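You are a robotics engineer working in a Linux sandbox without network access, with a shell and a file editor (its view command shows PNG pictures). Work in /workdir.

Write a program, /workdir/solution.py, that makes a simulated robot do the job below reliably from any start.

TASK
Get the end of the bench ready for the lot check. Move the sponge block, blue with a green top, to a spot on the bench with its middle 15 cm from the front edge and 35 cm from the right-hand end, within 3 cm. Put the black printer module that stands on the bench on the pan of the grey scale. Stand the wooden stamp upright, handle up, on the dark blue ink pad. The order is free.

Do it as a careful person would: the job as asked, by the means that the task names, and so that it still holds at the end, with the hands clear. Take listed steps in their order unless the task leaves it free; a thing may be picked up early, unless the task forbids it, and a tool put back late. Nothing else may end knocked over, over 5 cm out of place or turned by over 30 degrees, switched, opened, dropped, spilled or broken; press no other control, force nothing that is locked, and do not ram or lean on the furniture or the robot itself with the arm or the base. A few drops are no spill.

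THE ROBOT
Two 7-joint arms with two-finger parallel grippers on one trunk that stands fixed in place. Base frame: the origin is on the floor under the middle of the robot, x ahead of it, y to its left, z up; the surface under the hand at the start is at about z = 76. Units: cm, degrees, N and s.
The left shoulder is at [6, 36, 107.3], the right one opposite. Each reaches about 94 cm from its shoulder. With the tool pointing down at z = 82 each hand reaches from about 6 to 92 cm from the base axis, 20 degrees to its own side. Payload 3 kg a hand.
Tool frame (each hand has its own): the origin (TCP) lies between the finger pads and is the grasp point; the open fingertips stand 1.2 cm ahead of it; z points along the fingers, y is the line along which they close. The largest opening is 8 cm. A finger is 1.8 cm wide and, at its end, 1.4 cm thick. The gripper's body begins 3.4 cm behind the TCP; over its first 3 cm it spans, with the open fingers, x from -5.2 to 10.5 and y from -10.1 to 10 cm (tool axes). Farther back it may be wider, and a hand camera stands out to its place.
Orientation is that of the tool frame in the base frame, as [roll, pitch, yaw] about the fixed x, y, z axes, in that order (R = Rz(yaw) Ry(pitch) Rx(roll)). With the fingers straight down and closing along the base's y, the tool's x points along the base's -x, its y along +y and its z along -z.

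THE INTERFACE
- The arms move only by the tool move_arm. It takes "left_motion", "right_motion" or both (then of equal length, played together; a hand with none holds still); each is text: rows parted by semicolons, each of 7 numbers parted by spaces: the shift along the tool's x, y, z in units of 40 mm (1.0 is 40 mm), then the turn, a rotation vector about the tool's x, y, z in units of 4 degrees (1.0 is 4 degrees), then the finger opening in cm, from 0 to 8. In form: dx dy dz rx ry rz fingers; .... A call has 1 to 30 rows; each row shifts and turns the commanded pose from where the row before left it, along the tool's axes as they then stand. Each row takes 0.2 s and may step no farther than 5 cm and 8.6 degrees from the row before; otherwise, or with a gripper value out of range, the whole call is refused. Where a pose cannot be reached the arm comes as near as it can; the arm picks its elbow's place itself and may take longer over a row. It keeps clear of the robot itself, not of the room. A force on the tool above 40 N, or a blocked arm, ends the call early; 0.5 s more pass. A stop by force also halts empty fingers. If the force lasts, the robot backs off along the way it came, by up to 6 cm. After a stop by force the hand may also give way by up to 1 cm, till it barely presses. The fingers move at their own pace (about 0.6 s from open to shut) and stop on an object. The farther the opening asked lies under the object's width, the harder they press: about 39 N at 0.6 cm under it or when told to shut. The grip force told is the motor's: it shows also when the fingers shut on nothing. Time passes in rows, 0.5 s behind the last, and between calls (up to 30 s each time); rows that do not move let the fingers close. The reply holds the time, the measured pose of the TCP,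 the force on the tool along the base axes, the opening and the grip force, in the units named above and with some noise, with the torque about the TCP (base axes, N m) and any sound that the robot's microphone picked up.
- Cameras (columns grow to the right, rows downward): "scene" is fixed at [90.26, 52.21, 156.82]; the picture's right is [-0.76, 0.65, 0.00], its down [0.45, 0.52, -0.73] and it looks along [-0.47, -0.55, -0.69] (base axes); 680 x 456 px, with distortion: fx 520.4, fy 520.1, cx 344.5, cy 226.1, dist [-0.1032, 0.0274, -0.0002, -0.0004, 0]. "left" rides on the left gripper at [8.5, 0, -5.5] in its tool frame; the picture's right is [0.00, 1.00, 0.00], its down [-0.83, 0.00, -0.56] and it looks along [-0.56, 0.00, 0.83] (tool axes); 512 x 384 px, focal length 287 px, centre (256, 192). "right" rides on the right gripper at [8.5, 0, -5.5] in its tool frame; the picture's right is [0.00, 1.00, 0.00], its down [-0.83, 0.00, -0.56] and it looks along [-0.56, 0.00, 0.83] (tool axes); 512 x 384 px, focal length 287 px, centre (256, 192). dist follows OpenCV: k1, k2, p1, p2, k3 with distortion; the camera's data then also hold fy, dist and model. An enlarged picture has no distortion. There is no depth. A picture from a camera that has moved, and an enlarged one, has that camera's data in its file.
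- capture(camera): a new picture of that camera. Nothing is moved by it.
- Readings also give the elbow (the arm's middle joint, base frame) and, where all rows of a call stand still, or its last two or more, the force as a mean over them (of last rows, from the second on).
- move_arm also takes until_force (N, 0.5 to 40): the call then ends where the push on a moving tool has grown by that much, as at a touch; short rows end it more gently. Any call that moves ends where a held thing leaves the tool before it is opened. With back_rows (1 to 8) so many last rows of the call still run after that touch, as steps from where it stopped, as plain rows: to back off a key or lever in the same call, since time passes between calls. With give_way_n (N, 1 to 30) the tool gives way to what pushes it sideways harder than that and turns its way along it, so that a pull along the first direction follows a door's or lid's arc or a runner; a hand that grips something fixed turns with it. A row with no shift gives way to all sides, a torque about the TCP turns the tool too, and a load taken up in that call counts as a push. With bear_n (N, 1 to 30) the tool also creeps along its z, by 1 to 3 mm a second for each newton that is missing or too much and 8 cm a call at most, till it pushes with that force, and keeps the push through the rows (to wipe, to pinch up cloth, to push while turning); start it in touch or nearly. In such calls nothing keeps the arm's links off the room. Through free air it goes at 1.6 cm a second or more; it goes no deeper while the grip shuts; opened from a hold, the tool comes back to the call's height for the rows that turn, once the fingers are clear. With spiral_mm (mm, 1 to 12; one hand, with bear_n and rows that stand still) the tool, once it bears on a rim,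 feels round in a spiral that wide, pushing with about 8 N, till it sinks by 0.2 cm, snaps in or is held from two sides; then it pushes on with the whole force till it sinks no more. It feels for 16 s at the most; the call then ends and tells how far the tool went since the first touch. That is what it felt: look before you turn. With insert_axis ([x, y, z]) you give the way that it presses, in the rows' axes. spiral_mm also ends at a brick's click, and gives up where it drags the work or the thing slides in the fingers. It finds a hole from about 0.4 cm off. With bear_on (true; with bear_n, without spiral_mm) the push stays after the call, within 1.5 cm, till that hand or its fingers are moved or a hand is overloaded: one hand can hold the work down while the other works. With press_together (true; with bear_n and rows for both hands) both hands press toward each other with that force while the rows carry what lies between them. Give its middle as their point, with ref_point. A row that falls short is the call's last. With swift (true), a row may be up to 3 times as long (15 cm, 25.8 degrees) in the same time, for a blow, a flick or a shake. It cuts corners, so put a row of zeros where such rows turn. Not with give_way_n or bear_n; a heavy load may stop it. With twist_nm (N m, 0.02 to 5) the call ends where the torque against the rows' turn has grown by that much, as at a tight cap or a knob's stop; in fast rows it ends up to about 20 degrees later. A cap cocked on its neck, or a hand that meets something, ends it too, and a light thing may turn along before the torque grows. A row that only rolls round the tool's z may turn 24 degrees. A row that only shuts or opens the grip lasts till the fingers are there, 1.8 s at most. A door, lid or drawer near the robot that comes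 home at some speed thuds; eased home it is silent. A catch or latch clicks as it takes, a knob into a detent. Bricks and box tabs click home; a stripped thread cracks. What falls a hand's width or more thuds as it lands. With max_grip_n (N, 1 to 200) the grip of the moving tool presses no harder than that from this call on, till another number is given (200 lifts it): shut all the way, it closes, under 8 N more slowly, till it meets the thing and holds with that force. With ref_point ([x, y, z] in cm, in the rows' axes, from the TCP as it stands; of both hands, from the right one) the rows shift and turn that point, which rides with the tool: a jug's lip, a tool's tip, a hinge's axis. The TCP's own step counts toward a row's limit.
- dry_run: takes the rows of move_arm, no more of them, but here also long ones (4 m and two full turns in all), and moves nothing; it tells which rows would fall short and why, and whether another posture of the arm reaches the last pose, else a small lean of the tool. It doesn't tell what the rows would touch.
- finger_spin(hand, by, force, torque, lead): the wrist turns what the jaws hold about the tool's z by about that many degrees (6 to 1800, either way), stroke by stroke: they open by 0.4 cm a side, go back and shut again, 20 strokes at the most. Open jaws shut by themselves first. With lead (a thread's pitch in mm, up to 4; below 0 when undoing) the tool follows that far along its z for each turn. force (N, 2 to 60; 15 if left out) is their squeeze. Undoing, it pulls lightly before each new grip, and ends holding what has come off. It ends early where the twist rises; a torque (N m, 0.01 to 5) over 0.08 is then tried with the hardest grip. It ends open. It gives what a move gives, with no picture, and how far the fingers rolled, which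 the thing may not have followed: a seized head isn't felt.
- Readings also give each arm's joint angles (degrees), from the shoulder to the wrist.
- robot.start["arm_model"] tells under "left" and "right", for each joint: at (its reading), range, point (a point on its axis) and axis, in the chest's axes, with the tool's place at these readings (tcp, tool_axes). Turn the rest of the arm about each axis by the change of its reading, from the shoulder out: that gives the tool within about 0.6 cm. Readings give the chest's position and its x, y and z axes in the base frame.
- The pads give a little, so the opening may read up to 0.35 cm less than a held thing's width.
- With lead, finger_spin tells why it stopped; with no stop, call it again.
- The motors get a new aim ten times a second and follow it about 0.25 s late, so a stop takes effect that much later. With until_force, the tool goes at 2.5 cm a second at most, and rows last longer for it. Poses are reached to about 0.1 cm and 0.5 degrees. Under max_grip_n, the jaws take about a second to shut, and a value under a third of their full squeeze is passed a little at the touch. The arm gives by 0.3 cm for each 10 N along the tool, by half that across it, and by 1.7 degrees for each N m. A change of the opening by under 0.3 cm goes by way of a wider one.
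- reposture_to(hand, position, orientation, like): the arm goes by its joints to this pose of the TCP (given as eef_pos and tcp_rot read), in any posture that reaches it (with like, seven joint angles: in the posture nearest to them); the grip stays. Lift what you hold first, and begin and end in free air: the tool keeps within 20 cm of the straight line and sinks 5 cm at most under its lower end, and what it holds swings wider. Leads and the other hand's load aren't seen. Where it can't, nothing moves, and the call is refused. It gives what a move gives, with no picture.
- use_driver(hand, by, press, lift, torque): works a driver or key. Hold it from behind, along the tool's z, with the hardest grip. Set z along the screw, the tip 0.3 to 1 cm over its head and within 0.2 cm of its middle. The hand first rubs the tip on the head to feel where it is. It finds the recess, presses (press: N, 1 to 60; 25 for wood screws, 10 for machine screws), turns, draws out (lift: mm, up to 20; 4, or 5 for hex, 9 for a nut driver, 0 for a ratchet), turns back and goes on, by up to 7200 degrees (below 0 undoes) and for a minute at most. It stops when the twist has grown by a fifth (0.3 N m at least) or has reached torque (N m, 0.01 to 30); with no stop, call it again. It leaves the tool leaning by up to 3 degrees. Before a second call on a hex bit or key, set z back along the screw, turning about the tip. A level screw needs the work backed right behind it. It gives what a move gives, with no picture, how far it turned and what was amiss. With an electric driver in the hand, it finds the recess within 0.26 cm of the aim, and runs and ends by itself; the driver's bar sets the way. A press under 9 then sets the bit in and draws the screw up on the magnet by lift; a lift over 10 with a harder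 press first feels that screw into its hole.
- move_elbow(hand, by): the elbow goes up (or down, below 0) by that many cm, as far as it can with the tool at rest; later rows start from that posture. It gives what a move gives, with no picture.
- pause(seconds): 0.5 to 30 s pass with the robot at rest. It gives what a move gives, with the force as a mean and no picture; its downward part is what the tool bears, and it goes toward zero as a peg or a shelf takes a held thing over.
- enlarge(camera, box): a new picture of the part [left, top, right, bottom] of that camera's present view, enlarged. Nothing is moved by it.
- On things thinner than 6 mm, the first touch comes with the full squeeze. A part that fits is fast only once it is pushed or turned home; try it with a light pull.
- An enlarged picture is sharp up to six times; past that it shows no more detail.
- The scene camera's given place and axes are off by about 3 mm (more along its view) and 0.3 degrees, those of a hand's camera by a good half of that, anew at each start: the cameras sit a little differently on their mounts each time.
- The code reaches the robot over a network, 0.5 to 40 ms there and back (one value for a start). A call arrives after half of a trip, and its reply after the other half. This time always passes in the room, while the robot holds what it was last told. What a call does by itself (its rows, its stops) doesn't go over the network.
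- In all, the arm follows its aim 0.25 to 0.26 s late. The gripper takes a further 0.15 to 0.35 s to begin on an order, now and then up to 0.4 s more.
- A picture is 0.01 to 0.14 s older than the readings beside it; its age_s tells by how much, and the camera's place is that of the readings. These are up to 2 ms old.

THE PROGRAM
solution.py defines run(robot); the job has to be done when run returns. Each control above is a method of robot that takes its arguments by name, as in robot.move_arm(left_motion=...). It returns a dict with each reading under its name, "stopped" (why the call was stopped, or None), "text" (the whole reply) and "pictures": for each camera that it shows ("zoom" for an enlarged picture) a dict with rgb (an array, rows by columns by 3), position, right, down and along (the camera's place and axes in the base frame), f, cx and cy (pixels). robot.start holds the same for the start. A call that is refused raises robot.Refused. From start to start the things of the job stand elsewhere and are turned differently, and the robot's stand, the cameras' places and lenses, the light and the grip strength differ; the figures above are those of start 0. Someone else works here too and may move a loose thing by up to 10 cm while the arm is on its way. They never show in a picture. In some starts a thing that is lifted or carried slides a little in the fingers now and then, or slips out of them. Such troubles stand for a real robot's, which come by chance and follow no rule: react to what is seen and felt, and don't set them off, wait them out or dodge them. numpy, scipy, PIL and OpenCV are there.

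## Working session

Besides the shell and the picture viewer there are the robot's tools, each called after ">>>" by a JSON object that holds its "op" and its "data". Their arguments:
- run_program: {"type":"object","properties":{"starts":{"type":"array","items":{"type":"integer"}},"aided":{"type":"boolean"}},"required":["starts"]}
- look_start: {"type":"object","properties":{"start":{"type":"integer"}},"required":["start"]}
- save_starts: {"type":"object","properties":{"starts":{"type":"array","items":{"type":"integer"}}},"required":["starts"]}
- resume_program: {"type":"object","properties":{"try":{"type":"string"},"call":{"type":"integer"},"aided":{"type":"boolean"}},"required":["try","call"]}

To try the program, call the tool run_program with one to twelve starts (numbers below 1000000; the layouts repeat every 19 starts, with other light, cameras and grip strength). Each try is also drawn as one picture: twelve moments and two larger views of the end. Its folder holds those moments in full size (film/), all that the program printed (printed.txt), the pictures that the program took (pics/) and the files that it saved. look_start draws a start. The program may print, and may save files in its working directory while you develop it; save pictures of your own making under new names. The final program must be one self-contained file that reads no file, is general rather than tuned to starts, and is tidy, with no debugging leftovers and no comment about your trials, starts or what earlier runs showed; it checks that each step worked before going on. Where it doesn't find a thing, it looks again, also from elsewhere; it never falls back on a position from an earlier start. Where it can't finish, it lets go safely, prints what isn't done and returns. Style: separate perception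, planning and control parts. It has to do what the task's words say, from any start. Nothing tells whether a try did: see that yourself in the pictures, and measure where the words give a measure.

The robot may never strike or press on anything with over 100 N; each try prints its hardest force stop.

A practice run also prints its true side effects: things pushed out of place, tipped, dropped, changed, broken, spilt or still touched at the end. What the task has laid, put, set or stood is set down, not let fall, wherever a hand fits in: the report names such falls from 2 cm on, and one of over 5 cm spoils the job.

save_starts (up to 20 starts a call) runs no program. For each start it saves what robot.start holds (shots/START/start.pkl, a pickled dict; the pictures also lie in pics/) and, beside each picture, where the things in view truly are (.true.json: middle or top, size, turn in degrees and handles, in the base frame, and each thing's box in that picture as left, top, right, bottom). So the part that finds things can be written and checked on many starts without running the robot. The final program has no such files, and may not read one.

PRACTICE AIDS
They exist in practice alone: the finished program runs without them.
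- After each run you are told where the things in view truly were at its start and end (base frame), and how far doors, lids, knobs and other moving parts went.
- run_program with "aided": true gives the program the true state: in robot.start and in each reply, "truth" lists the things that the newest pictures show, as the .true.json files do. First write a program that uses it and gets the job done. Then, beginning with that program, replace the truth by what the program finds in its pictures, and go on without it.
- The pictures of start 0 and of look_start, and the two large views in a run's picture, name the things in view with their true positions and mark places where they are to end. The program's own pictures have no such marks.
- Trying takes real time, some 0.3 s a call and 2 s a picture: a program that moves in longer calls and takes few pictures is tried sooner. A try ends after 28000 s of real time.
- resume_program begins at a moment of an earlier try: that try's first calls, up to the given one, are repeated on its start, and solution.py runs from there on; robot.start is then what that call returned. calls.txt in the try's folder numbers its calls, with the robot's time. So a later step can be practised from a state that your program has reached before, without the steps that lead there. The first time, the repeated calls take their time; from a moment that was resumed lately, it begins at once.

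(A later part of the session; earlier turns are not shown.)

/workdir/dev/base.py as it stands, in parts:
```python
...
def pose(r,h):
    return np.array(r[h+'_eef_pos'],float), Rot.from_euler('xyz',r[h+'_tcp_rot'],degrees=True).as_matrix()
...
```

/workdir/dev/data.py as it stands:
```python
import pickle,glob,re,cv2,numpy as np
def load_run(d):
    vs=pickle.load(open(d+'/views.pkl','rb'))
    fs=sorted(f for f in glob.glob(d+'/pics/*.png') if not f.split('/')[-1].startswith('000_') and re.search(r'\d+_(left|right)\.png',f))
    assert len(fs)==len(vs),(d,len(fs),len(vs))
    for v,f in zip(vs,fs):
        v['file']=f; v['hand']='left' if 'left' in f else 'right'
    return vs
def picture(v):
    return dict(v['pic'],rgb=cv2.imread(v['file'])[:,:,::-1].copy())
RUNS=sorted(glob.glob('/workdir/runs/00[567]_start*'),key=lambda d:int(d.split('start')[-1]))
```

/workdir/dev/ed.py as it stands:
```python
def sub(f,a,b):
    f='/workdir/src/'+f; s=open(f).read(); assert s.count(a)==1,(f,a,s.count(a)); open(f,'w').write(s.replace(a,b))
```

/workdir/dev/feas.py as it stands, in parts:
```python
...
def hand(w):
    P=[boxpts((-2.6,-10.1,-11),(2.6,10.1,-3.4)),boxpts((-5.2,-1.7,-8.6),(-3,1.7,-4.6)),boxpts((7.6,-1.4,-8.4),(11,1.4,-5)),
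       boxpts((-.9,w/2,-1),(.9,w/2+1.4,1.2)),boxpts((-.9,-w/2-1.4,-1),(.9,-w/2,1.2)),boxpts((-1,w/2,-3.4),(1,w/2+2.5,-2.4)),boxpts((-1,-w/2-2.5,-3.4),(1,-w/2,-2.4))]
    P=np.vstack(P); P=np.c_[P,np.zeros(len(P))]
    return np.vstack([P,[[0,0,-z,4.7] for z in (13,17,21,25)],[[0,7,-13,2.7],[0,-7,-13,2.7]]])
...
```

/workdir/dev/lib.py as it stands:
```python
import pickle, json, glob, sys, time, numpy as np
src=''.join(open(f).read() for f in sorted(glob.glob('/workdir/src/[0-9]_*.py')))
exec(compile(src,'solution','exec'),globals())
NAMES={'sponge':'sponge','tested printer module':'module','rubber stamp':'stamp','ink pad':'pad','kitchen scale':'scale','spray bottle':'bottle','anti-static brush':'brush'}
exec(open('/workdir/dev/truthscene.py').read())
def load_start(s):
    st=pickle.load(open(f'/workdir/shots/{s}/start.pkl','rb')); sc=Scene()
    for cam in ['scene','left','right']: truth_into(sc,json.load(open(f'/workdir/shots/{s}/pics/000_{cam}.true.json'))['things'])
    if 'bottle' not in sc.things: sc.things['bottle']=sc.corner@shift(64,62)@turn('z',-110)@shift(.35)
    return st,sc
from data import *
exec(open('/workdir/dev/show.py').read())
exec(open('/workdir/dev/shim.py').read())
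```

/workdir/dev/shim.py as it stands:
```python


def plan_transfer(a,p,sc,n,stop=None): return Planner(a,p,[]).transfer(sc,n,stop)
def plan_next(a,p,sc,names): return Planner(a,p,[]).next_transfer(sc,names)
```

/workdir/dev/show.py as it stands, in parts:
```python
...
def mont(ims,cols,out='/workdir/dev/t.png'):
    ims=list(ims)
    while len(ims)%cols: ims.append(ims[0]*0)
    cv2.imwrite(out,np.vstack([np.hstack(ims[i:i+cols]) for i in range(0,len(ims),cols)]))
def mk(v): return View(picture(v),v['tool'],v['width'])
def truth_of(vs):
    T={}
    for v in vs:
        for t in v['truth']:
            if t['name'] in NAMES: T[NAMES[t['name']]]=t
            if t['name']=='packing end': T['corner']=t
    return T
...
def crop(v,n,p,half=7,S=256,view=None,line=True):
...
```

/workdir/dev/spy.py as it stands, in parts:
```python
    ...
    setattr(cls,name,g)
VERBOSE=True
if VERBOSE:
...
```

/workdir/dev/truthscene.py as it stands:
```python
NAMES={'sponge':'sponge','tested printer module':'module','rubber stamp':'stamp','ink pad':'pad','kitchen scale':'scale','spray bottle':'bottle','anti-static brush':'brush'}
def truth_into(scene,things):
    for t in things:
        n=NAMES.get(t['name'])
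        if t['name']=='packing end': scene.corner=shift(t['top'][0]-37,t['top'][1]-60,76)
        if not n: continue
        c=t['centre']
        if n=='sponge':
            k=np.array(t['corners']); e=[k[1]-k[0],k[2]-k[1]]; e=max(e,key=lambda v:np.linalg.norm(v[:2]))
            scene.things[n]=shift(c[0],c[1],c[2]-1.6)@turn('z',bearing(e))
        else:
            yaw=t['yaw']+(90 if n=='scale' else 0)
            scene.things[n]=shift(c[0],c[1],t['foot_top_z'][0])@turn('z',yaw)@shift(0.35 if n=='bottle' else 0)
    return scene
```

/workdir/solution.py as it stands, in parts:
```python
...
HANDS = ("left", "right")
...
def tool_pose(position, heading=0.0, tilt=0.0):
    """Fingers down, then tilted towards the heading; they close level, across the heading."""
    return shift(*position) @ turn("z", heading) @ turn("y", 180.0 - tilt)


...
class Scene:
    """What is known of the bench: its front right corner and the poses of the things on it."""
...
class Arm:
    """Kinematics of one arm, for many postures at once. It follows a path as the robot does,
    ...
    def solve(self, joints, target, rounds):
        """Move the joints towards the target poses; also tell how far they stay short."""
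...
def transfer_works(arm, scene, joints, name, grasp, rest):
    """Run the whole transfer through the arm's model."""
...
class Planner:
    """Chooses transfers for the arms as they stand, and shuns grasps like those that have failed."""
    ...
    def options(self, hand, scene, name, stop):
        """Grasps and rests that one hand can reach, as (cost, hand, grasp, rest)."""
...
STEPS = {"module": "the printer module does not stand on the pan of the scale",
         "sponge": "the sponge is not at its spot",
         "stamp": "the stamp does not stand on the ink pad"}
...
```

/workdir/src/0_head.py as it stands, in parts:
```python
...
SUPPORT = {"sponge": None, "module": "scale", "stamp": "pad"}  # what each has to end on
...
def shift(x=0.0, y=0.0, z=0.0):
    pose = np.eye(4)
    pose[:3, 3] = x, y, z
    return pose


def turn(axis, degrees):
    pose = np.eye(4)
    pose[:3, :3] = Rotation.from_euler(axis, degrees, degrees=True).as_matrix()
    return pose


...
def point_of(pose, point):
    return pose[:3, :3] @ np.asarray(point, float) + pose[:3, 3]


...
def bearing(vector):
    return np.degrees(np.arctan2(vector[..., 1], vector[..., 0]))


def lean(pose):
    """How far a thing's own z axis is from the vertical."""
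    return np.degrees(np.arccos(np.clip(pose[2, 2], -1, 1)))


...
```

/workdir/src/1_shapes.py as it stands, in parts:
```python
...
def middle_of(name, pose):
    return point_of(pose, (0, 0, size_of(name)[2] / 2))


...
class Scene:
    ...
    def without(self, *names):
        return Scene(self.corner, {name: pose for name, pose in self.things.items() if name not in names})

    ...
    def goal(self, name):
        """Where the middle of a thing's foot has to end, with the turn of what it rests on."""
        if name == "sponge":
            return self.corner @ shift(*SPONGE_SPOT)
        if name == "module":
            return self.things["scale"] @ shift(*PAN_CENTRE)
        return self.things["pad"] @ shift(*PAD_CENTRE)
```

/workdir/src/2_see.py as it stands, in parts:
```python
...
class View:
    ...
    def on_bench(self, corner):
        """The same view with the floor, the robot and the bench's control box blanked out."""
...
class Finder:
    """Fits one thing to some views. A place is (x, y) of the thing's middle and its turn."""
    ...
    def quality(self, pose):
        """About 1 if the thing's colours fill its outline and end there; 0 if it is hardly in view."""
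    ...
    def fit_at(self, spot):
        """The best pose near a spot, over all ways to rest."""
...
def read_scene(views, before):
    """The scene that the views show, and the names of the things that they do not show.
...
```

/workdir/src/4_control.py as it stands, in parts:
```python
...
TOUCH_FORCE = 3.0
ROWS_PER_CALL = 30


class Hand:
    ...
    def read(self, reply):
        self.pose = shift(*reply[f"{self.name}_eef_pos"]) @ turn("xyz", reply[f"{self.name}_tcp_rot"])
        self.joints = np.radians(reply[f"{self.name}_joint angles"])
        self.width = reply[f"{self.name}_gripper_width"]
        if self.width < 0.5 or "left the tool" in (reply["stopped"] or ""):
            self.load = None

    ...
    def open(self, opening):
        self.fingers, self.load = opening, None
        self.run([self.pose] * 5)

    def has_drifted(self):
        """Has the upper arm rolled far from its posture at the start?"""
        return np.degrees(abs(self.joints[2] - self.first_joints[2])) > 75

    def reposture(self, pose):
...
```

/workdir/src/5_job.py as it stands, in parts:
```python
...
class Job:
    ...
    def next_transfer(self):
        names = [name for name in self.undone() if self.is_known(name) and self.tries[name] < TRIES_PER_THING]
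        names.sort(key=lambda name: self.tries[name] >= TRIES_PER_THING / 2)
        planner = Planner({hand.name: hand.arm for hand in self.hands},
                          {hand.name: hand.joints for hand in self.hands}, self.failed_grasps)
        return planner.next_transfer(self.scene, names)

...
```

```bash
cd /workdir; cp dev/final_v5.py solution.py; cat > dev/t27.py <<'E'
import sys; sys.path.insert(0,'/workdir/dev')
from lib import *
from multiprocessing import Pool
POST={'nominal':[-32,-46,-6,147,-5,79,-5],'mild':[-14,-49,-20,146,-15,81,6],'more':[5,-57,-32,146,-25,87,17]}
def one(s):
    st,sc=load_start(s); arms={h:Arm(st,h) for h in HANDS}; out=[s]
    for key,j in POST.items():
        post={h:a.solve(np.radians(j)[None],tool_pose((30,a.side*56,115),a.side*30)[None],20)[0][0] for h,a in arms.items()}
        P=Planner(arms,post,[]); S=Scene(sc.corner,dict(sc.things)); r=[]
        for n in STEPS:
            opts=sorted([o for h in HANDS for o in P.options(h,S,n,None)],key=first_item)
            k=next((k for k,(c,h,g,rest) in enumerate(opts[:24]) if transfer_works(arms[h],S,post[h],n,g,rest)),None)
            r.append('-' if k is None else '%s%d:%.1f'%(opts[k][1][0],k,opts[k][0]))
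            if k is not None: S.things[n]=opts[k][3]
        out.append(' '.join(r).ljust(28))
    return out
if __name__=='__main__':
    for r in Pool(2).map(one,range(19),1): print(*r,sep=' | ')
E
OMP_NUM_THREADS=1 python dev/t27.py
```

```text
0 | r0:0.4 l0:0.3 r0:0.6         | r0:0.3 l0:0.5 r0:0.6         | r0:0.3 l0:0.6 r0:0.7        
1 | r0:0.4 l0:0.4 r0:0.4         | r0:0.5 l0:0.5 r0:0.4         | r0:0.4 l0:0.4 r0:0.6        
2 | r0:0.4 l0:0.3 l0:0.8         | r0:0.4 l0:0.2 l0:0.7         | r0:0.4 l0:0.3 l0:0.8        
3 | r0:0.2 l0:0.4 l0:5.3         | r0:0.2 l0:0.3 l0:5.1         | r0:0.3 l0:0.3 l0:4.1        
4 | r0:0.4 l0:0.3 r0:0.8         | r0:0.4 l0:0.3 r0:0.9         | r0:0.5 l0:0.5 r0:1.0        
5 | r0:0.4 l0:0.2 l0:1.3         | r0:0.4 l0:0.3 l0:1.1         | r0:0.3 l0:0.4 l0:1.3        
6 | r0:0.3 l0:0.4 r0:1.1         | r0:0.3 l0:0.4 r0:1.0         | r0:0.3 l0:0.4 r0:1.2        
7 | r0:0.3 l0:0.4 r0:1.0         | r0:0.3 l0:0.3 r0:0.9         | r0:0.4 l0:0.4 r0:1.0        
8 | r0:0.3 l0:0.4 r0:0.6         | r0:0.4 l0:0.4 r0:0.7         | r0:0.5 l0:0.4 r0:0.8        
9 | r0:0.4 l0:0.4 l0:0.4         | r0:0.3 l0:0.5 l0:0.4         | r0:0.3 l0:0.5 r0:0.5        
10 | r0:0.4 l0:0.3 r0:0.6         | r0:0.4 r0:0.3 r0:0.6         | r0:0.4 r0:0.4 r0:0.6        
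11 | r0:0.3 l0:0.3 r0:0.5         | r0:0.3 l0:0.4 r0:0.5         | r0:0.4 l0:0.5 r0:0.6        
12 | r0:0.3 l0:0.2 l0:5.0         | r0:0.2 l0:0.3 l0:4.9         | r0:0.3 l0:0.4 l0:4.9        
13 | l0:1.5 l0:0.3 r0:0.5         | l0:1.6 r0:0.3 r0:0.5         | l0:1.6 l0:0.4 r0:0.7        
14 | r0:2.3 l0:0.3 l0:1.1         | r0:2.3 l0:0.3 l0:0.9         | r0:2.4 l0:0.3 l0:0.9        
15 | r0:0.4 l0:0.4 l0:0.2         | r0:0.3 l0:0.4 l0:0.2         | r0:0.3 l0:0.4 r0:0.3        
16 | r0:0.4 l0:0.4 l0:1.5         | r0:0.3 l0:0.4 l0:1.5         | r0:0.3 l0:0.4 l0:1.5        
17 | r0:0.3 l0:0.3 r0:0.6         | r0:0.2 l0:0.4 r0:0.6         | r0:0.3 l0:0.5 r0:0.6        
18 | r0:0.3 l0:0.3 l0:1.3         | r0:0.2 l0:0.4 l0:1.2         | r0:0.3 l0:0.5 l0:1.3        
```

```bash
cd /workdir; cat > /tmp/e.py <<'E'
import sys; sys.path.insert(0,'/workdir/dev')
from ed import sub
sub('4_control.py','''        """Has the upper arm rolled far from its posture at the start?"""
        return np.degrees(abs(self.joints[2] - self.first_joints[2])) > 75
''','''        """Has the upper arm rolled away from its posture at the start? The arm then reaches less far."""
        return np.degrees(abs(self.joints[2] - self.first_joints[2])) > MAX_DRIFT
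''')
sub('4_control.py','''ROWS_PER_CALL = 30
''','''ROWS_PER_CALL = 30
MAX_DRIFT = 20.0
''')
E
python /tmp/e.py; sed -i "s/^            if k=='reposture_to': print.*$/            if k=='reposture_to' and VERBOSE: print('  [%d] REPOSTURE'%LOG['n'])/" dev/spy.py; (cat src/[0-9]_*.py; sed 's/^VERBOSE=True/VERBOSE=False/' dev/spy.py; cat dev/sab3.py) > solution.py; cp -r src src_bak7
```

```text
(no output)
```

>>> {"op": "run_program", "data": {"starts": [75,76,77,78,79,81,88,89], "aided": true}}

```text
start 75: the program ran to its end; ended at 383 s after 155 calls; force stops 0; side effects: none; picture: runs/038_start75/film.png
truly, at the start (base frame, cm): sponge middle [64.4, 33.9, 77.6]; packing end top [65.0, 25.0, 76.0], turned -90.0 degrees; tested printer module middle [59.2, 12.2, 77.6], turned 24.0 degrees; kitchen scale pan top [68.8, -20.0, 77.8], turned -90.0 degrees; rubber stamp middle [86.2, 0.2, 79.9], turned 28.0 degrees; ink pad middle [69.5, -2.3, 76.6], turned 140.0 degrees; kitchen scale tare button middle [58.4, -25.5, 77.9], slid to -0.0 (shut 0.0, open 0.2); kitchen scale middle [67.0, -20.0, 76.9], turned -90.0 degrees; lot card middle [73.0, 13.0, 76.0], turned -86.0 degrees; spray bottle middle [92.0, 27.0, 89.5], turned -110.0 degrees; anti-static brush middle [77.9, 47.3, 77.0], turned -10.0 degrees
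truly, at the end (base frame, cm): sponge middle [43.1, -0.5, 77.6]; packing end top [65.0, 25.0, 76.0], turned -90.0 degrees; tested printer module middle [68.2, -17.6, 79.4], turned -5.0 degrees; kitchen scale pan top [68.8, -20.0, 77.8], turned -90.0 degrees; rubber stamp middle [69.8, -2.3, 81.1], turned -174.0 degrees; ink pad middle [69.5, -2.3, 76.6], turned 140.0 degrees
truly, parts that move: kitchen scale tare button slides from 0 (shut) to 2 (open) mm: -0 at the start, -0 to -0 on the way, -0 at the end; spray bottle trigger turns from 0 (shut) to 20 (open) degrees: -0 at the start, -0 to -0 on the way, -0 at the end
The module needs another look: SABOTAGE at [62. -9.]
  mod r tilt0  -> module:0.2/0-0 [61.3, -8.2, 77.6]
The module needs another look: SABOTAGE at [ 68. -18.]
  mod r tilt0  -> module:0.9/0-0 [68.2, -17.6, 79.4]
The sponge needs another look: SABOTAGE at [59. 26.]
  spo l tilt0  -> sponge:0.2/0-0 [59.2, 25.9, 77.6]
  spo l tilt0  -> sponge:0.1/0-0 [43.1, -0.5, 77.6]
The stamp needs another look: SABOTAGE at [73.  2.]
  sta l tilt30  -> stamp:0.5/90-89 [75.3, 6.3, 77.6]
  sta l tilt23  -> stamp:0.1/0-0 [69.8, -2.3, 81.1]
The bench is ready for the lot check.

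start 76: the program ran to its end; ended at 508 s after 204 calls; force stops 0; side effects: none; picture: runs/038_start76/film.png
truly, at the start (base frame, cm): sponge middle [45.2, 27.2, 77.6]; packing end top [55.0, 10.0, 76.0], turned -90.0 degrees; tested printer module middle [34.4, 6.0, 77.6], turned -152.0 degrees; kitchen scale pan top [58.8, -35.0, 77.8], turned -90.0 degrees; rubber stamp middle [75.4, -18.1, 79.9], turned -121.0 degrees; ink pad middle [81.9, -9.1, 76.6], turned 175.0 degrees; spray bottle trigger middle [83.3, 15.4, 98.5], turned to -0.0 degrees (shut 0.0, open 20.0); kitchen scale tare button middle [48.4, -40.5, 77.9], slid to -0.0 (shut 0.0, open 0.2); spray bottle middle [82.0, 12.0, 89.5], turned -110.0 degrees; kitchen scale middle [57.0, -35.0, 76.9], turned -90.0 degrees; anti-static brush middle [67.9, 32.3, 77.0], turned -10.0 degrees; lot card middle [63.0, -2.0, 76.0], turned -86.0 degrees; reject bin middle [53.5, 51.0, 78.7], turned -90.0 degrees
truly, at the end (base frame, cm): sponge middle [32.6, -15.2, 77.6]; packing end top [55.0, 10.0, 76.0], turned -90.0 degrees; tested printer module middle [58.3, -35.0, 79.4], turned -151.0 degrees; kitchen scale pan top [58.8, -35.0, 77.8], turned -90.0 degrees; rubber stamp middle [82.0, -9.7, 81.1], turned -127.0 degrees; ink pad middle [81.9, -9.1, 76.6], turned 175.0 degrees; kitchen scale tare button middle [48.4, -40.5, 77.9], slid to -0.0 (shut 0.0, open 0.2); reject bin middle [53.5, 51.0, 78.7], turned -90.0 degrees
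truly, parts that move: spray bottle trigger turns from 0 (shut) to 20 (open) degrees: -0 at the start, -0 to -0 on the way, -0 at the end; kitchen scale tare button slides from 0 (shut) to 2 (open) mm: -0 at the start, -0 to -0 on the way, -0 at the end; emergency stop button slides from 0 (shut) to 7 (open) mm: 0 at the start, 0 to 0 on the way, 0 at the end
The module needs another look: SABOTAGE at [ 58. -23.]
  mod r tilt0  -> module:0.1/0-0 [57.8, -22.2, 77.6]
The module needs another look: SABOTAGE at [ 58. -33.]
  mod r tilt0  -> module:0.1/25-25 [58.6, -33.2, 79.6]
  mod r tilt0  -> module:0.4/25-0 [58.3, -35.0, 79.4]
The module needs another look: it does not lie as it was seen
  mod r tilt0  -> module:0.1/0-0 [58.3, -35.0, 79.4]
The sponge needs another look: SABOTAGE at [42. 18.]
  spo l tilt0  -> sponge:0.2/0-0 [42.5, 18.1, 77.6]
  spo l tilt0  -> sponge:0.1/0-0 [32.6, -15.2, 77.6]
The stamp needs another look: SABOTAGE at [ 81. -10.]
  sta r tilt8  -> stamp:0.1/90-89 [79.0, -18.8, 77.6]
The stamp needs another look: it does not lie as it was seen
  sta r tilt0  -> stamp:0.2/90-89 [71.2, -16.0, 77.6]
  sta r tilt15  -> stamp:0.2/0-0 [82.0, -9.7, 81.1]
The bench is ready for the lot check.

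start 77: the program ran to its end; ended at 324 s after 131 calls; force stops 0; side effects: none; picture: runs/038_start77/film.png
truly, at the start (base frame, cm): sponge middle [78.1, 29.0, 77.6]; packing end top [65.0, 15.0, 76.0], turned -90.0 degrees; tested printer module middle [44.1, 3.3, 77.6], turned -39.0 degrees; kitchen scale pan top [68.8, -30.0, 77.8], turned -90.0 degrees; rubber stamp middle [85.3, -13.1, 79.9], turned -58.0 degrees; ink pad middle [63.5, -10.2, 76.6], turned 152.0 degrees; kitchen scale tare button middle [58.4, -35.5, 77.9], slid to -0.0 (shut 0.0, open 0.2); kitchen scale middle [67.0, -30.0, 76.9], turned -90.0 degrees; anti-static brush middle [77.8, 37.3, 77.0], turned -10.0 degrees; lot card middle [73.0, 3.0, 76.0], turned -86.0 degrees; spray bottle middle [92.0, 17.0, 89.5], turned -110.0 degrees; reject bin middle [63.5, 56.0, 78.7], turned -90.0 degrees
truly, at the end (base frame, cm): sponge middle [42.7, -10.1, 77.6]; packing end top [65.0, 15.0, 76.0], turned -90.0 degrees; tested printer module middle [69.2, -30.2, 79.4], turned -165.0 degrees; kitchen scale pan top [68.8, -30.0, 77.8], turned -90.0 degrees; rubber stamp middle [63.5, -10.4, 81.1], turned -32.0 degrees; ink pad middle [63.5, -10.2, 76.6], turned 152.0 degrees
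truly, parts that move: kitchen scale tare button slides from 0 (shut) to 2 (open) mm: -0 at the start, -0 to -0 on the way, -0 at the end; spray bottle trigger turns from 0 (shut) to 20 (open) degrees: -0 at the start, -0 to -0 on the way, -0 at the end; emergency stop button slides from 0 (shut) to 7 (open) mm: 0 at the start, 0 to 0 on the way, 0 at the end; lamp switch turns from -11 (shut) to 11 (open) degrees: 11 at the start, 11 to 11 on the way, 11 at the end; belt speed dial turns from -70 (shut) to 70 (open) degrees: 0 at the start, 0 to 0 on the way, 0 at the end; board belt switch turns from -11 (shut) to 11 (open) degrees: -11 at the start, -11 to -11 on the way, -11 at the end; work belt switch turns from -11 (shut) to 11 (open) degrees: -11 at the start, -11 to -11 on the way, -11 at the end
The module needs another look: SABOTAGE at [45. -6.]
  mod r tilt0  -> module:0.1/0-0 [46.8, -2.1, 77.6]
The module needs another look: SABOTAGE at [ 47. -12.]
  mod r tilt0  -> module:0.1/0-0 [47.4, -11.6, 77.6]
  mod r tilt15  -> module:0.1/0-0 [69.2, -30.2, 79.4]
  spo l tilt0  -> sponge:0.3/0-0 [42.7, -10.1, 77.6]
  sta r tilt8  -> stamp:0.0/0-0 [63.5, -10.4, 81.1]
The bench is ready for the lot check.

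start 78: the program ran to its end; ended at 350 s after 136 calls; force stops 0; side effects: none; picture: runs/038_start78/film.png
truly, at the start (base frame, cm): sponge middle [55.0, 19.0, 77.6]; packing end top [65.0, 20.0, 76.0], turned -90.0 degrees; tested printer module middle [42.2, 27.0, 77.6], turned -6.0 degrees; kitchen scale pan top [68.8, -25.0, 77.8], turned -90.0 degrees; rubber stamp middle [84.0, 1.1, 79.9], turned 110.0 degrees; ink pad middle [54.9, -3.1, 76.6], turned -88.0 degrees; kitchen scale middle [67.0, -25.0, 76.9], turned -90.0 degrees; kitchen scale tare button middle [58.4, -30.5, 77.9], slid to -0.0 (shut 0.0, open 0.2); spray bottle trigger middle [93.3, 25.4, 98.5], turned to -0.0 degrees (shut 0.0, open 20.0); anti-static brush middle [77.9, 42.3, 77.0], turned -10.0 degrees; spray bottle middle [92.0, 22.0, 89.5], turned -110.0 degrees; lot card middle [73.0, 8.0, 76.0], turned -86.0 degrees; reject bin middle [63.5, 61.0, 78.7], turned -90.0 degrees
truly, at the end (base frame, cm): sponge middle [43.1, -5.2, 77.6]; packing end top [65.0, 20.0, 76.0], turned -90.0 degrees; tested printer module middle [68.8, -25.1, 79.4], turned -75.0 degrees; kitchen scale pan top [68.8, -25.0, 77.8], turned -90.0 degrees; rubber stamp middle [55.3, -2.9, 81.1], turned 63.0 degrees; ink pad middle [54.9, -3.1, 76.6], turned -88.0 degrees
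truly, parts that move: kitchen scale tare button slides from 0 (shut) to 2 (open) mm: -0 at the start, -0 to -0 on the way, -0 at the end; spray bottle trigger turns from 0 (shut) to 20 (open) degrees: -0 at the start, -0 to -0 on the way, -0 at the end
The module needs another look: SABOTAGE at [ 54. -23.]
  mod r tilt0  -> module:0.2/0-0 [52.5, -23.8, 77.6]
  mod r tilt0  -> module:0.2/0-0 [68.8, -25.1, 79.4]
  spo l tilt0  -> sponge:0.1/0-0 [43.1, -5.2, 77.6]
The stamp needs another look: SABOTAGE at [59. -2.]
  sta l tilt22  -> stamp:0.1/90-89 [64.4, -5.3, 77.6]
  sta r tilt15  -> stamp:0.1/0-0 [55.3, -2.9, 81.1]
The bench is ready for the lot check.

start 79: the program ran to its end; ended at 372 s after 155 calls; force stops 0; side effects: none; picture: runs/038_start79/film.png
truly, at the start (base frame, cm): sponge middle [60.1, 22.3, 77.6]; packing end top [65.0, 20.0, 76.0], turned -90.0 degrees; tested printer module middle [60.1, 8.8, 77.6], turned -110.0 degrees; kitchen scale pan top [68.8, -25.0, 77.8], turned -90.0 degrees; rubber stamp middle [90.8, 4.0, 79.9], turned 22.0 degrees; ink pad middle [73.5, -3.3, 76.6], turned -169.0 degrees; kitchen scale tare button middle [58.4, -30.5, 77.9], slid to -0.0 (shut 0.0, open 0.2); kitchen scale middle [67.0, -25.0, 76.9], turned -90.0 degrees; lot card middle [73.0, 8.0, 76.0], turned -86.0 degrees; anti-static brush middle [77.9, 42.3, 77.0], turned -10.0 degrees; spray bottle middle [92.0, 22.0, 89.5], turned -110.0 degrees
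truly, at the end (base frame, cm): sponge middle [43.1, -5.0, 77.6]; packing end top [65.0, 20.0, 76.0], turned -90.0 degrees; tested printer module middle [68.8, -24.8, 79.4], turned 150.0 degrees; kitchen scale pan top [68.8, -25.0, 77.8], turned -90.0 degrees; rubber stamp middle [73.6, -3.1, 81.1], turned 16.0 degrees; ink pad middle [73.5, -3.3, 76.6], turned -169.0 degrees
truly, parts that move: kitchen scale tare button slides from 0 (shut) to 2 (open) mm: -0 at the start, -0 to -0 on the way, -0 at the end; spray bottle trigger turns from 0 (shut) to 20 (open) degrees: -0 at the start, -0 to -0 on the way, -0 at the end
The module needs another look: SABOTAGE at [ 63. -15.]
  mod r tilt0  -> module:0.3/0-12 [61.4, -13.1, 77.9]
The module needs another look: it does not lie as it was seen
  mod r tilt15  -> module:0.1/27-12 [61.4, -13.1, 77.9]
  mod r tilt15  -> module:0.3/0-0 [68.8, -24.8, 79.4]
  spo l tilt0  -> sponge:0.1/0-0 [43.1, -5.0, 77.6]
The stamp needs another look: SABOTAGE at [85.  2.]
  sta l tilt45  -> stamp:0.0/0-0 [85.6, 1.9, 79.9]
  sta l tilt22  -> stamp:0.2/0-0 [73.6, -3.1, 81.1]
The bench is ready for the lot check.

start 81: the program ran to its end; ended at 320 s after 132 calls; force stops 0; side effects: none; picture: runs/038_start81/film.png
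truly, at the start (base frame, cm): sponge middle [57.7, 8.5, 77.6]; packing end top [65.0, 20.0, 76.0], turned -90.0 degrees; tested printer module middle [37.6, 5.9, 77.6], turned 20.0 degrees; kitchen scale pan top [68.8, -25.0, 77.8], turned -90.0 degrees; rubber stamp middle [86.1, 2.1, 79.9], turned -109.0 degrees; ink pad middle [68.0, -7.3, 76.6], turned -19.0 degrees; kitchen scale tare button middle [58.4, -30.5, 77.9], slid to -0.0 (shut 0.0, open 0.2); kitchen scale middle [67.0, -25.0, 76.9], turned -90.0 degrees; spray bottle trigger middle [93.3, 25.4, 98.5], turned to -0.0 degrees (shut 0.0, open 20.0); lot card middle [73.0, 8.0, 76.0], turned -86.0 degrees; spray bottle middle [92.0, 22.0, 89.5], turned -110.0 degrees; anti-static brush middle [77.9, 42.3, 77.0], turned -10.0 degrees
truly, at the end (base frame, cm): sponge middle [42.9, -5.2, 77.6]; packing end top [65.0, 20.0, 76.0], turned -90.0 degrees; tested printer module middle [68.6, -25.1, 79.4], turned -45.0 degrees; kitchen scale pan top [68.8, -25.0, 77.8], turned -90.0 degrees; rubber stamp middle [68.0, -7.2, 81.1], turned 164.0 degrees; ink pad middle [68.0, -7.3, 76.6], turned -19.0 degrees
truly, parts that move: kitchen scale tare button slides from 0 (shut) to 2 (open) mm: -0 at the start, -0 to -0 on the way, -0 at the end; spray bottle trigger turns from 0 (shut) to 20 (open) degrees: -0 at the start, -0 to -0 on the way, -0 at the end
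The module needs another look: SABOTAGE at [ 57. -14.]
  mod r tilt0  -> module:0.2/0-12 [57.7, -13.3, 77.7]
  mod r tilt0  -> module:0.1/25-25 [68.9, -25.1, 79.6]
  mod r tilt15  -> module:0.2/0-0 [68.6, -25.1, 79.4]
  spo l tilt0  -> sponge:0.3/0-0 [42.9, -5.2, 77.6]
  sta l tilt23  -> stamp:0.4/0-0 [68.0, -7.2, 81.1]
The bench is ready for the lot check.

start 88: the program ran to its end; ended at 622 s after 203 calls; force stops 0; side effects: module tested1 tipped; picture: runs/038_start88/film.png
truly, at the start (base frame, cm): sponge middle [58.4, 33.8, 77.6]; packing end top [65.0, 20.0, 76.0], turned -90.0 degrees; tested printer module middle [47.8, 22.1, 77.6], turned 49.0 degrees; kitchen scale pan top [68.8, -25.0, 77.8], turned -90.0 degrees; rubber stamp middle [91.1, 9.5, 79.9], turned -169.0 degrees; ink pad middle [59.8, -1.5, 76.6], turned 96.0 degrees; kitchen scale middle [67.0, -25.0, 76.9], turned -90.0 degrees; kitchen scale tare button middle [58.4, -30.5, 77.9], slid to -0.0 (shut 0.0, open 0.2); anti-static brush middle [77.8, 42.3, 77.0], turned -10.0 degrees; lot card middle [73.0, 8.0, 76.0], turned -86.0 degrees; reject bin middle [63.5, 61.0, 78.7], turned -90.0 degrees; spray bottle trigger middle [93.3, 25.4, 98.5], turned to -0.0 degrees (shut 0.0, open 20.0)
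truly, at the end (base frame, cm): sponge middle [43.1, -5.5, 77.6]; packing end top [65.0, 20.0, 76.0], turned -90.0 degrees; tested printer module middle [69.4, -10.6, 77.6], turned -3.0 degrees; kitchen scale pan top [68.8, -25.0, 77.8], turned -90.0 degrees; rubber stamp middle [59.8, -1.5, 81.1], turned -99.0 degrees; ink pad middle [59.8, -1.5, 76.6], turned 96.0 degrees
truly, parts that move: kitchen scale tare button slides from 0 (shut) to 2 (open) mm: -0 at the start, -0 to -0 on the way, -0 at the end; spray bottle trigger turns from 0 (shut) to 20 (open) degrees: -0 at the start, -0 to -0 on the way, -0 at the end; emergency stop button slides from 0 (shut) to 7 (open) mm: 0 at the start, 0 to 0 on the way, 0 at the end
The module needs another look: SABOTAGE at [ 70. -13.]
  mod r tilt0  -> module:0.2/0-0 [69.1, -13.1, 77.6]
The module needs another look: SABOTAGE at [ 69. -18.]
  mod r tilt0  -> module:1.7/27-180 [69.4, -10.6, 77.6]
  [70] views 4 True
The module needs another look: it does not lie as it was seen
  mod r tilt0  -> module:0.3/0-180 [69.4, -10.6, 77.6]
  [93] views 4 True
  spo l tilt0  -> sponge:0.2/0-0 [43.1, -5.5, 77.6]
  [126] views 4 True
  sta l tilt60  -> stamp:0.1/0-0 [59.8, -1.5, 81.1]
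  [161] views 4 True
  [183] views 4 True
  [203] views 4 True
Not done: the printer module does not stand on the pan of the scale

start 89: the program ran to its end; ended at 412 s after 158 calls; force stops 0; side effects: stamp tipped; picture: runs/038_start89/film.png
truly, at the start (base frame, cm): sponge middle [49.6, 22.5, 77.6]; packing end top [60.0, 20.0, 76.0], turned -90.0 degrees; tested printer module middle [46.1, 34.2, 77.6], turned 67.0 degrees; kitchen scale pan top [63.8, -25.0, 77.8], turned -90.0 degrees; rubber stamp middle [83.0, -9.8, 79.9], turned 71.0 degrees; ink pad middle [61.8, -3.9, 76.6], turned 136.0 degrees; kitchen scale middle [62.0, -25.0, 76.9], turned -90.0 degrees; kitchen scale tare button middle [53.4, -30.5, 77.9], slid to -0.0 (shut 0.0, open 0.2); anti-static brush middle [72.9, 42.3, 77.0], turned -10.0 degrees; spray bottle trigger middle [88.3, 25.4, 98.5], turned to -0.0 degrees (shut 0.0, open 20.0); spray bottle middle [87.0, 22.0, 89.5], turned -110.0 degrees; reject bin middle [58.5, 61.0, 78.7], turned -90.0 degrees; lot card middle [68.0, 8.0, 76.0], turned -86.0 degrees; emergency stop button middle [78.5, 62.0, 83.8], slid to 0.0 (shut 0.0, open 0.7); lamp switch middle [78.4, 66.2, 82.4], turned to 11.0 degrees (shut -11.0, open 11.0)
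truly, at the end (base frame, cm): sponge middle [38.1, -5.0, 77.6]; packing end top [60.0, 20.0, 76.0], turned -90.0 degrees; tested printer module middle [63.9, -24.9, 79.4], turned 30.0 degrees; kitchen scale pan top [63.8, -25.0, 77.8], turned -90.0 degrees; rubber stamp middle [88.3, 1.5, 77.6], turned 101.0 degrees; ink pad middle [61.8, -3.9, 76.6], turned 136.0 degrees
truly, parts that move: kitchen scale tare button slides from 0 (shut) to 2 (open) mm: -0 at the start, -0 to -0 on the way, -0 at the end; spray bottle trigger turns from 0 (shut) to 20 (open) degrees: -0 at the start, -0 to -0 on the way, -0 at the end; emergency stop button slides from 0 (shut) to 7 (open) mm: 0 at the start, 0 to 0 on the way, 0 at the end; lamp switch turns from -11 (shut) to 11 (open) degrees: 11 at the start, 11 to 11 on the way, 11 at the end
  [22 t=62] stopped in row 8 (left hand): the held thing left the tool; the commanded pose is now the 
The module needs another look: SABOTAGE at [44. 32.]
  mod l tilt30  -> module:0.2/0-0 [46.3, 34.3, 77.6]
  mod r tilt15  -> module:0.3/0-0 [63.9, -24.9, 79.4]
  spo r tilt0  -> sponge:0.2/0-0 [38.1, -5.0, 77.6]
The stamp needs another look: SABOTAGE at [74. -1.]
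  sta r tilt8  -> stamp:0.8/108-89 [80.6, 0.0, 77.6]
The stamp needs another look: it does not lie as it was seen
  sta r tilt22  -> stamp:0.0/90-89 [80.6, 0.0, 77.6]
The stamp needs another look: it does not lie as it was seen
  sta l tilt22 stop -> stamp:0.1/90-89 [88.3, 1.5, 77.6]
Not done: the stamp does not stand on the ink pad
```

```bash
cd /workdir; cat > dev/t28.py <<'E'
import sys; sys.path.insert(0,'/workdir/dev')
from lib import *
ims=[]
for d,n,rng in (('038_start89','stamp',range(30,50)),('038_start88','module',range(12,40))):
    vs=load_run('/workdir/runs/'+d); sc,un=read_scene([mk(v) for v in vs[:4]],Scene()); k=0
    for i in rng:
        v=vs[i]; t=truth_of([dict(v,truth=v['truth'] or [])]).get(n)
        if t and v['tool'][2,3]<100: print(d,i,v['n'],v['tool'][:3,3].round(1),np.round(t['centre'],1),t.get('tilt'),t['yaw'])
        if n=='module' and t and t.get('tilt')==180 and k<6 and (v['tool'][2,3]<100 or v['hand']=='right'):
            f=Finder([mk(v).on_bench(sc.corner)],sc.without(*SUPPORT),n); p=f.fit_at(np.array(t['centre'][:2])); print('   ',i,round(lean(p)),f.quality(p).round(2)); ims+=crop(v,n,p,view=f.views[0]); k+=1
    if n=='stamp':
        s2,un=read_scene([mk(v) for v in vs[-4:]],Scene()); pickle.dump((s2.corner,s2.things),open('/tmp/s89.pkl','wb')); print(un,s2.things['stamp'].round(2))
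mont(ims,4)
E
OMP_NUM_THREADS=1 python dev/t28.py
```

```text
038_start89 33 113 [74.6 -2.6 87.1] [80.6  0.  77.6] 89 101.0
038_start89 38 126 [79.1 -0.3 87.1] [80.6  0.  77.6] 89 101.0
038_start89 39 128 [80.6  0.1 82.3] [88.3  1.5 77.6] 89 101.0
set() [[-0.2  -0.    0.98 84.38]
 [ 0.98 -0.    0.2   0.61]
 [ 0.    1.    0.   77.52]
 [ 0.    0.    0.    1.  ]]
038_start88 12 42 [ 69.2 -13.   82.9] [ 69.1 -13.1  77.6] 0 6.0
038_start88 13 50 [ 69.8 -20.5  91.6] [ 69.4 -10.6  77.6] 180 -3.0
    13 27 1.03
    14 90 -0.22
    15 90 -0.12
    18 90 0.1
    19 90 0.08
038_start88 22 72 [ 69.5 -12.4  88.2] [ 69.4 -10.6  77.6] 180 -3.0
    22 0 0.61
038_start88 31 95 [58.3 33.4 87.9] [ 69.4 -10.6  77.6] 180 -3.0
038_start88 32 97 [58.  34.  82.9] [ 69.4 -10.6  77.6] 180 -3.0
038_start88 33 106 [43.  -5.2 87.7] [ 69.4 -10.6  77.6] 180 -3.0
```

View /workdir/dev/t.png

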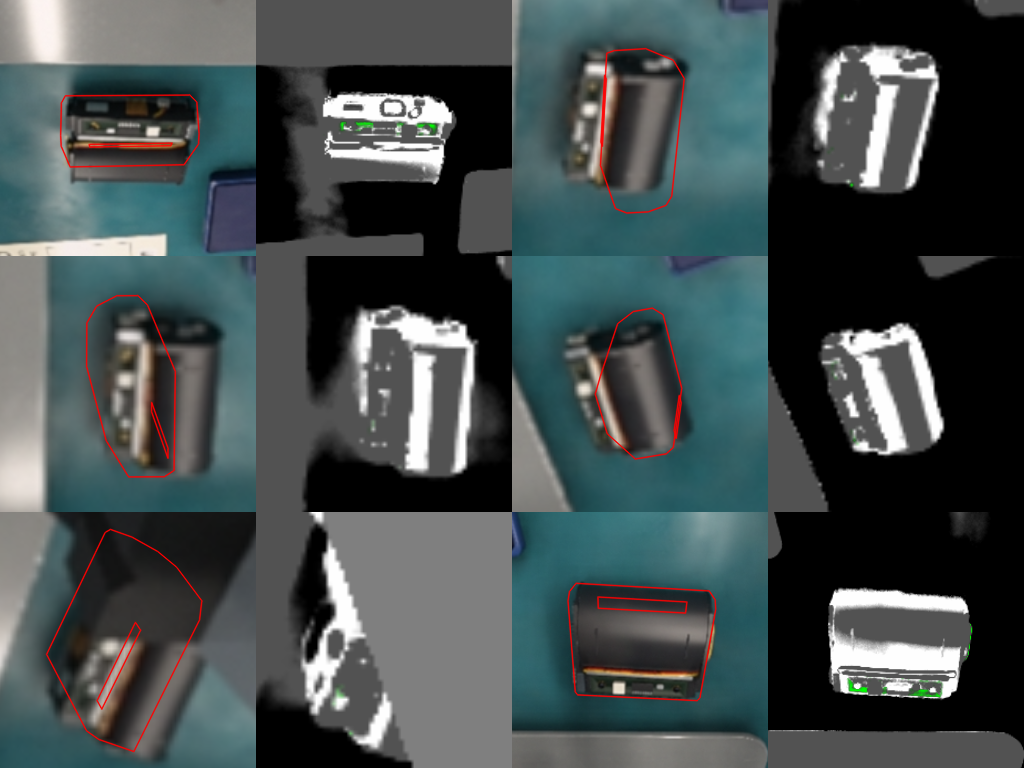

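```bash
cd /workdir; cat > dev/t29.py <<'E'
import sys; sys.path.insert(0,'/workdir/dev')
from lib import *
from multiprocessing import Pool
if len(sys.argv)>1: exec(open(sys.argv[1]).read())
def one(a):
    s,sign=a
    st,sc=load_start(s); arms={h:Arm(st,h) for h in HANDS}
    post={h:a.solve(np.radians([-32,-46,-6,147,-5,79,-5])[None],tool_pose((30,a.side*56,115),a.side*30)[None],20)[0][0] for h,a in arms.items()}
    for n in ('module','sponge'): sc.things[n]=sc.goal(n)
    p=sc.things['stamp']@shift(0,-sign*2.2,1.55)@turn('x',sign*90); sc.things['stamp']=p
    t=time.time(); r=Planner(arms,post,[]).next_transfer(sc,['stamp'])
    return s,sign,middle_of('stamp',p)[:2].round().tolist(),round(bearing(p[:3,2])),r and (r.hand[0],round(180-lean(r.grasp)),'stop' if r.stop is not None else 'direct',point_of(np.linalg.inv(p),r.grasp[:3,3]).round(1).tolist()),round(time.time()-t)
if __name__=='__main__':
    R=Pool(2).map(one,list(product(range(19),(1,-1))),1)
    for r in R:
        if not r[4] or abs(r[4][3][2]-6.1)>.8: print(*r)
    print(sum(bool(r[4]) for r in R),len(R))
E
OMP_NUM_THREADS=1 python dev/t29.py
```

```text
1 -1 [90.0, -10.0] 32 None 4
2 1 [90.0, 3.0] 20 None 4
3 1 [93.0, -2.0] -68 None 4
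3 -1 [89.0, 10.0] 112 None 4
4 -1 [82.0, 7.0] 70 None 4
5 -1 [92.0, 0.0] -19 None 4
6 -1 [93.0, -8.0] -30 None 4
7 1 [90.0, -8.0] 1 None 4
7 -1 [78.0, -8.0] -179 None 3
12 1 [90.0, 15.0] 101 None 4
12 -1 [92.0, 4.0] -79 None 4
13 1 [89.0, -12.0] -19 None 4
14 -1 [87.0, -4.0] -69 None 4
15 1 [76.0, -10.0] -56 None 4
16 -1 [83.0, 17.0] 78 None 4
17 1 [61.0, -14.0] -83 None 4
17 -1 [60.0, -2.0] 97 None 4
18 1 [89.0, -5.0] -62 None 4
20 38
```

```bash
cd /workdir; mk() { cat > /tmp/p_$1.py <<E
_old=stamp_holds
def stamp_holds(pose):
    holds=_old(pose)
    if lean(pose)<30: return holds
    ax=bearing(pose[:3,2])
$2
    return holds
E
}
mk neck "    holds+=[Hold(tool_pose(point_of(pose,(0,0,3.2)),ax+f),4.,s) for f in (0,180) for s in (0,.7)]"
mk end "    holds+=[Hold(tool_pose(point_of(pose,(x,0,1.0)),ax+f),4.,s) for f in (90,270) for x in (-2.4,2.4) for s in (0,.7)]"
mk long "    OPENING['stamp']=8.; holds+=[Hold(tool_pose(point_of(pose,(0,0,1.0)),ax+f),4.,s) for f in (0,180) for s in (0,.7)]"
mk both "    OPENING['stamp']=8.; holds+=[Hold(tool_pose(point_of(pose,(0,0,1.0)),ax+f),4.,s) for f in (0,180) for s in (0,.7)]+[Hold(tool_pose(point_of(pose,(x,0,1.0)),ax+f),4.,s) for f in (90,270) for x in (-2.4,2.4) for s in (0,.7)]"
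for k in neck end long both; do echo == $k; OMP_NUM_THREADS=1 python dev/t29.py /tmp/p_$k.py | awk '/None/{printf "%s/%s ",$1,$2} NF==2{print "\n"$0}'; done
```

```text
== neck
1/-1 2/1 3/1 3/-1 4/-1 5/-1 6/-1 7/1 7/-1 12/1 12/-1 13/1 14/-1 15/1 16/-1 17/1 17/-1 18/1 
20 38
== end
1/-1 2/1 3/1 3/-1 4/-1 5/-1 6/-1 7/1 7/-1 12/1 12/-1 13/1 14/-1 15/1 16/-1 17/1 17/-1 18/1 
20 38
== long
1/-1 2/1 3/1 3/-1 4/-1 5/-1 6/-1 7/1 7/-1 12/1 12/-1 13/1 14/-1 15/1 16/-1 17/1 17/-1 18/1 
20 38
== both
1/-1 2/1 3/1 3/-1 4/-1 5/-1 6/-1 7/1 7/-1 12/1 12/-1 13/1 14/-1 15/1 16/-1 17/1 17/-1 18/1 
20 38
```

```bash
cd /workdir; sed -i 's/^if len(sys.argv)>1: exec(open(sys.argv\[1\]).read())/import lib\nif len(sys.argv)>1: exec(open(sys.argv[1]).read(),lib.__dict__)/' dev/t29.py; for k in neck end long both; do echo == $k; OMP_NUM_THREADS=1 timeout 140 python dev/t29.py /tmp/p_$k.py | awk '/None/{printf "%s/%s ",$1,$2} NF==2{print "\n"$0}'; done
```

```text
== neck
2/1 3/1 3/-1 4/-1 5/-1 6/-1 7/1 7/-1 12/1 12/-1 14/-1 15/1 16/-1 17/-1 18/1 
23 38
== end
1/-1 2/1 3/1 4/-1 5/-1 6/-1 7/1 13/1 16/-1 17/-1 
28 38
== long
3/1 3/-1 4/-1 5/-1 6/-1 7/1 12/1 12/-1 14/-1 15/1 16/-1 17/-1 18/1 
25 38
== both
3/1 4/-1 5/-1 6/-1 7/1 16/-1 17/-1 
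31 38
```

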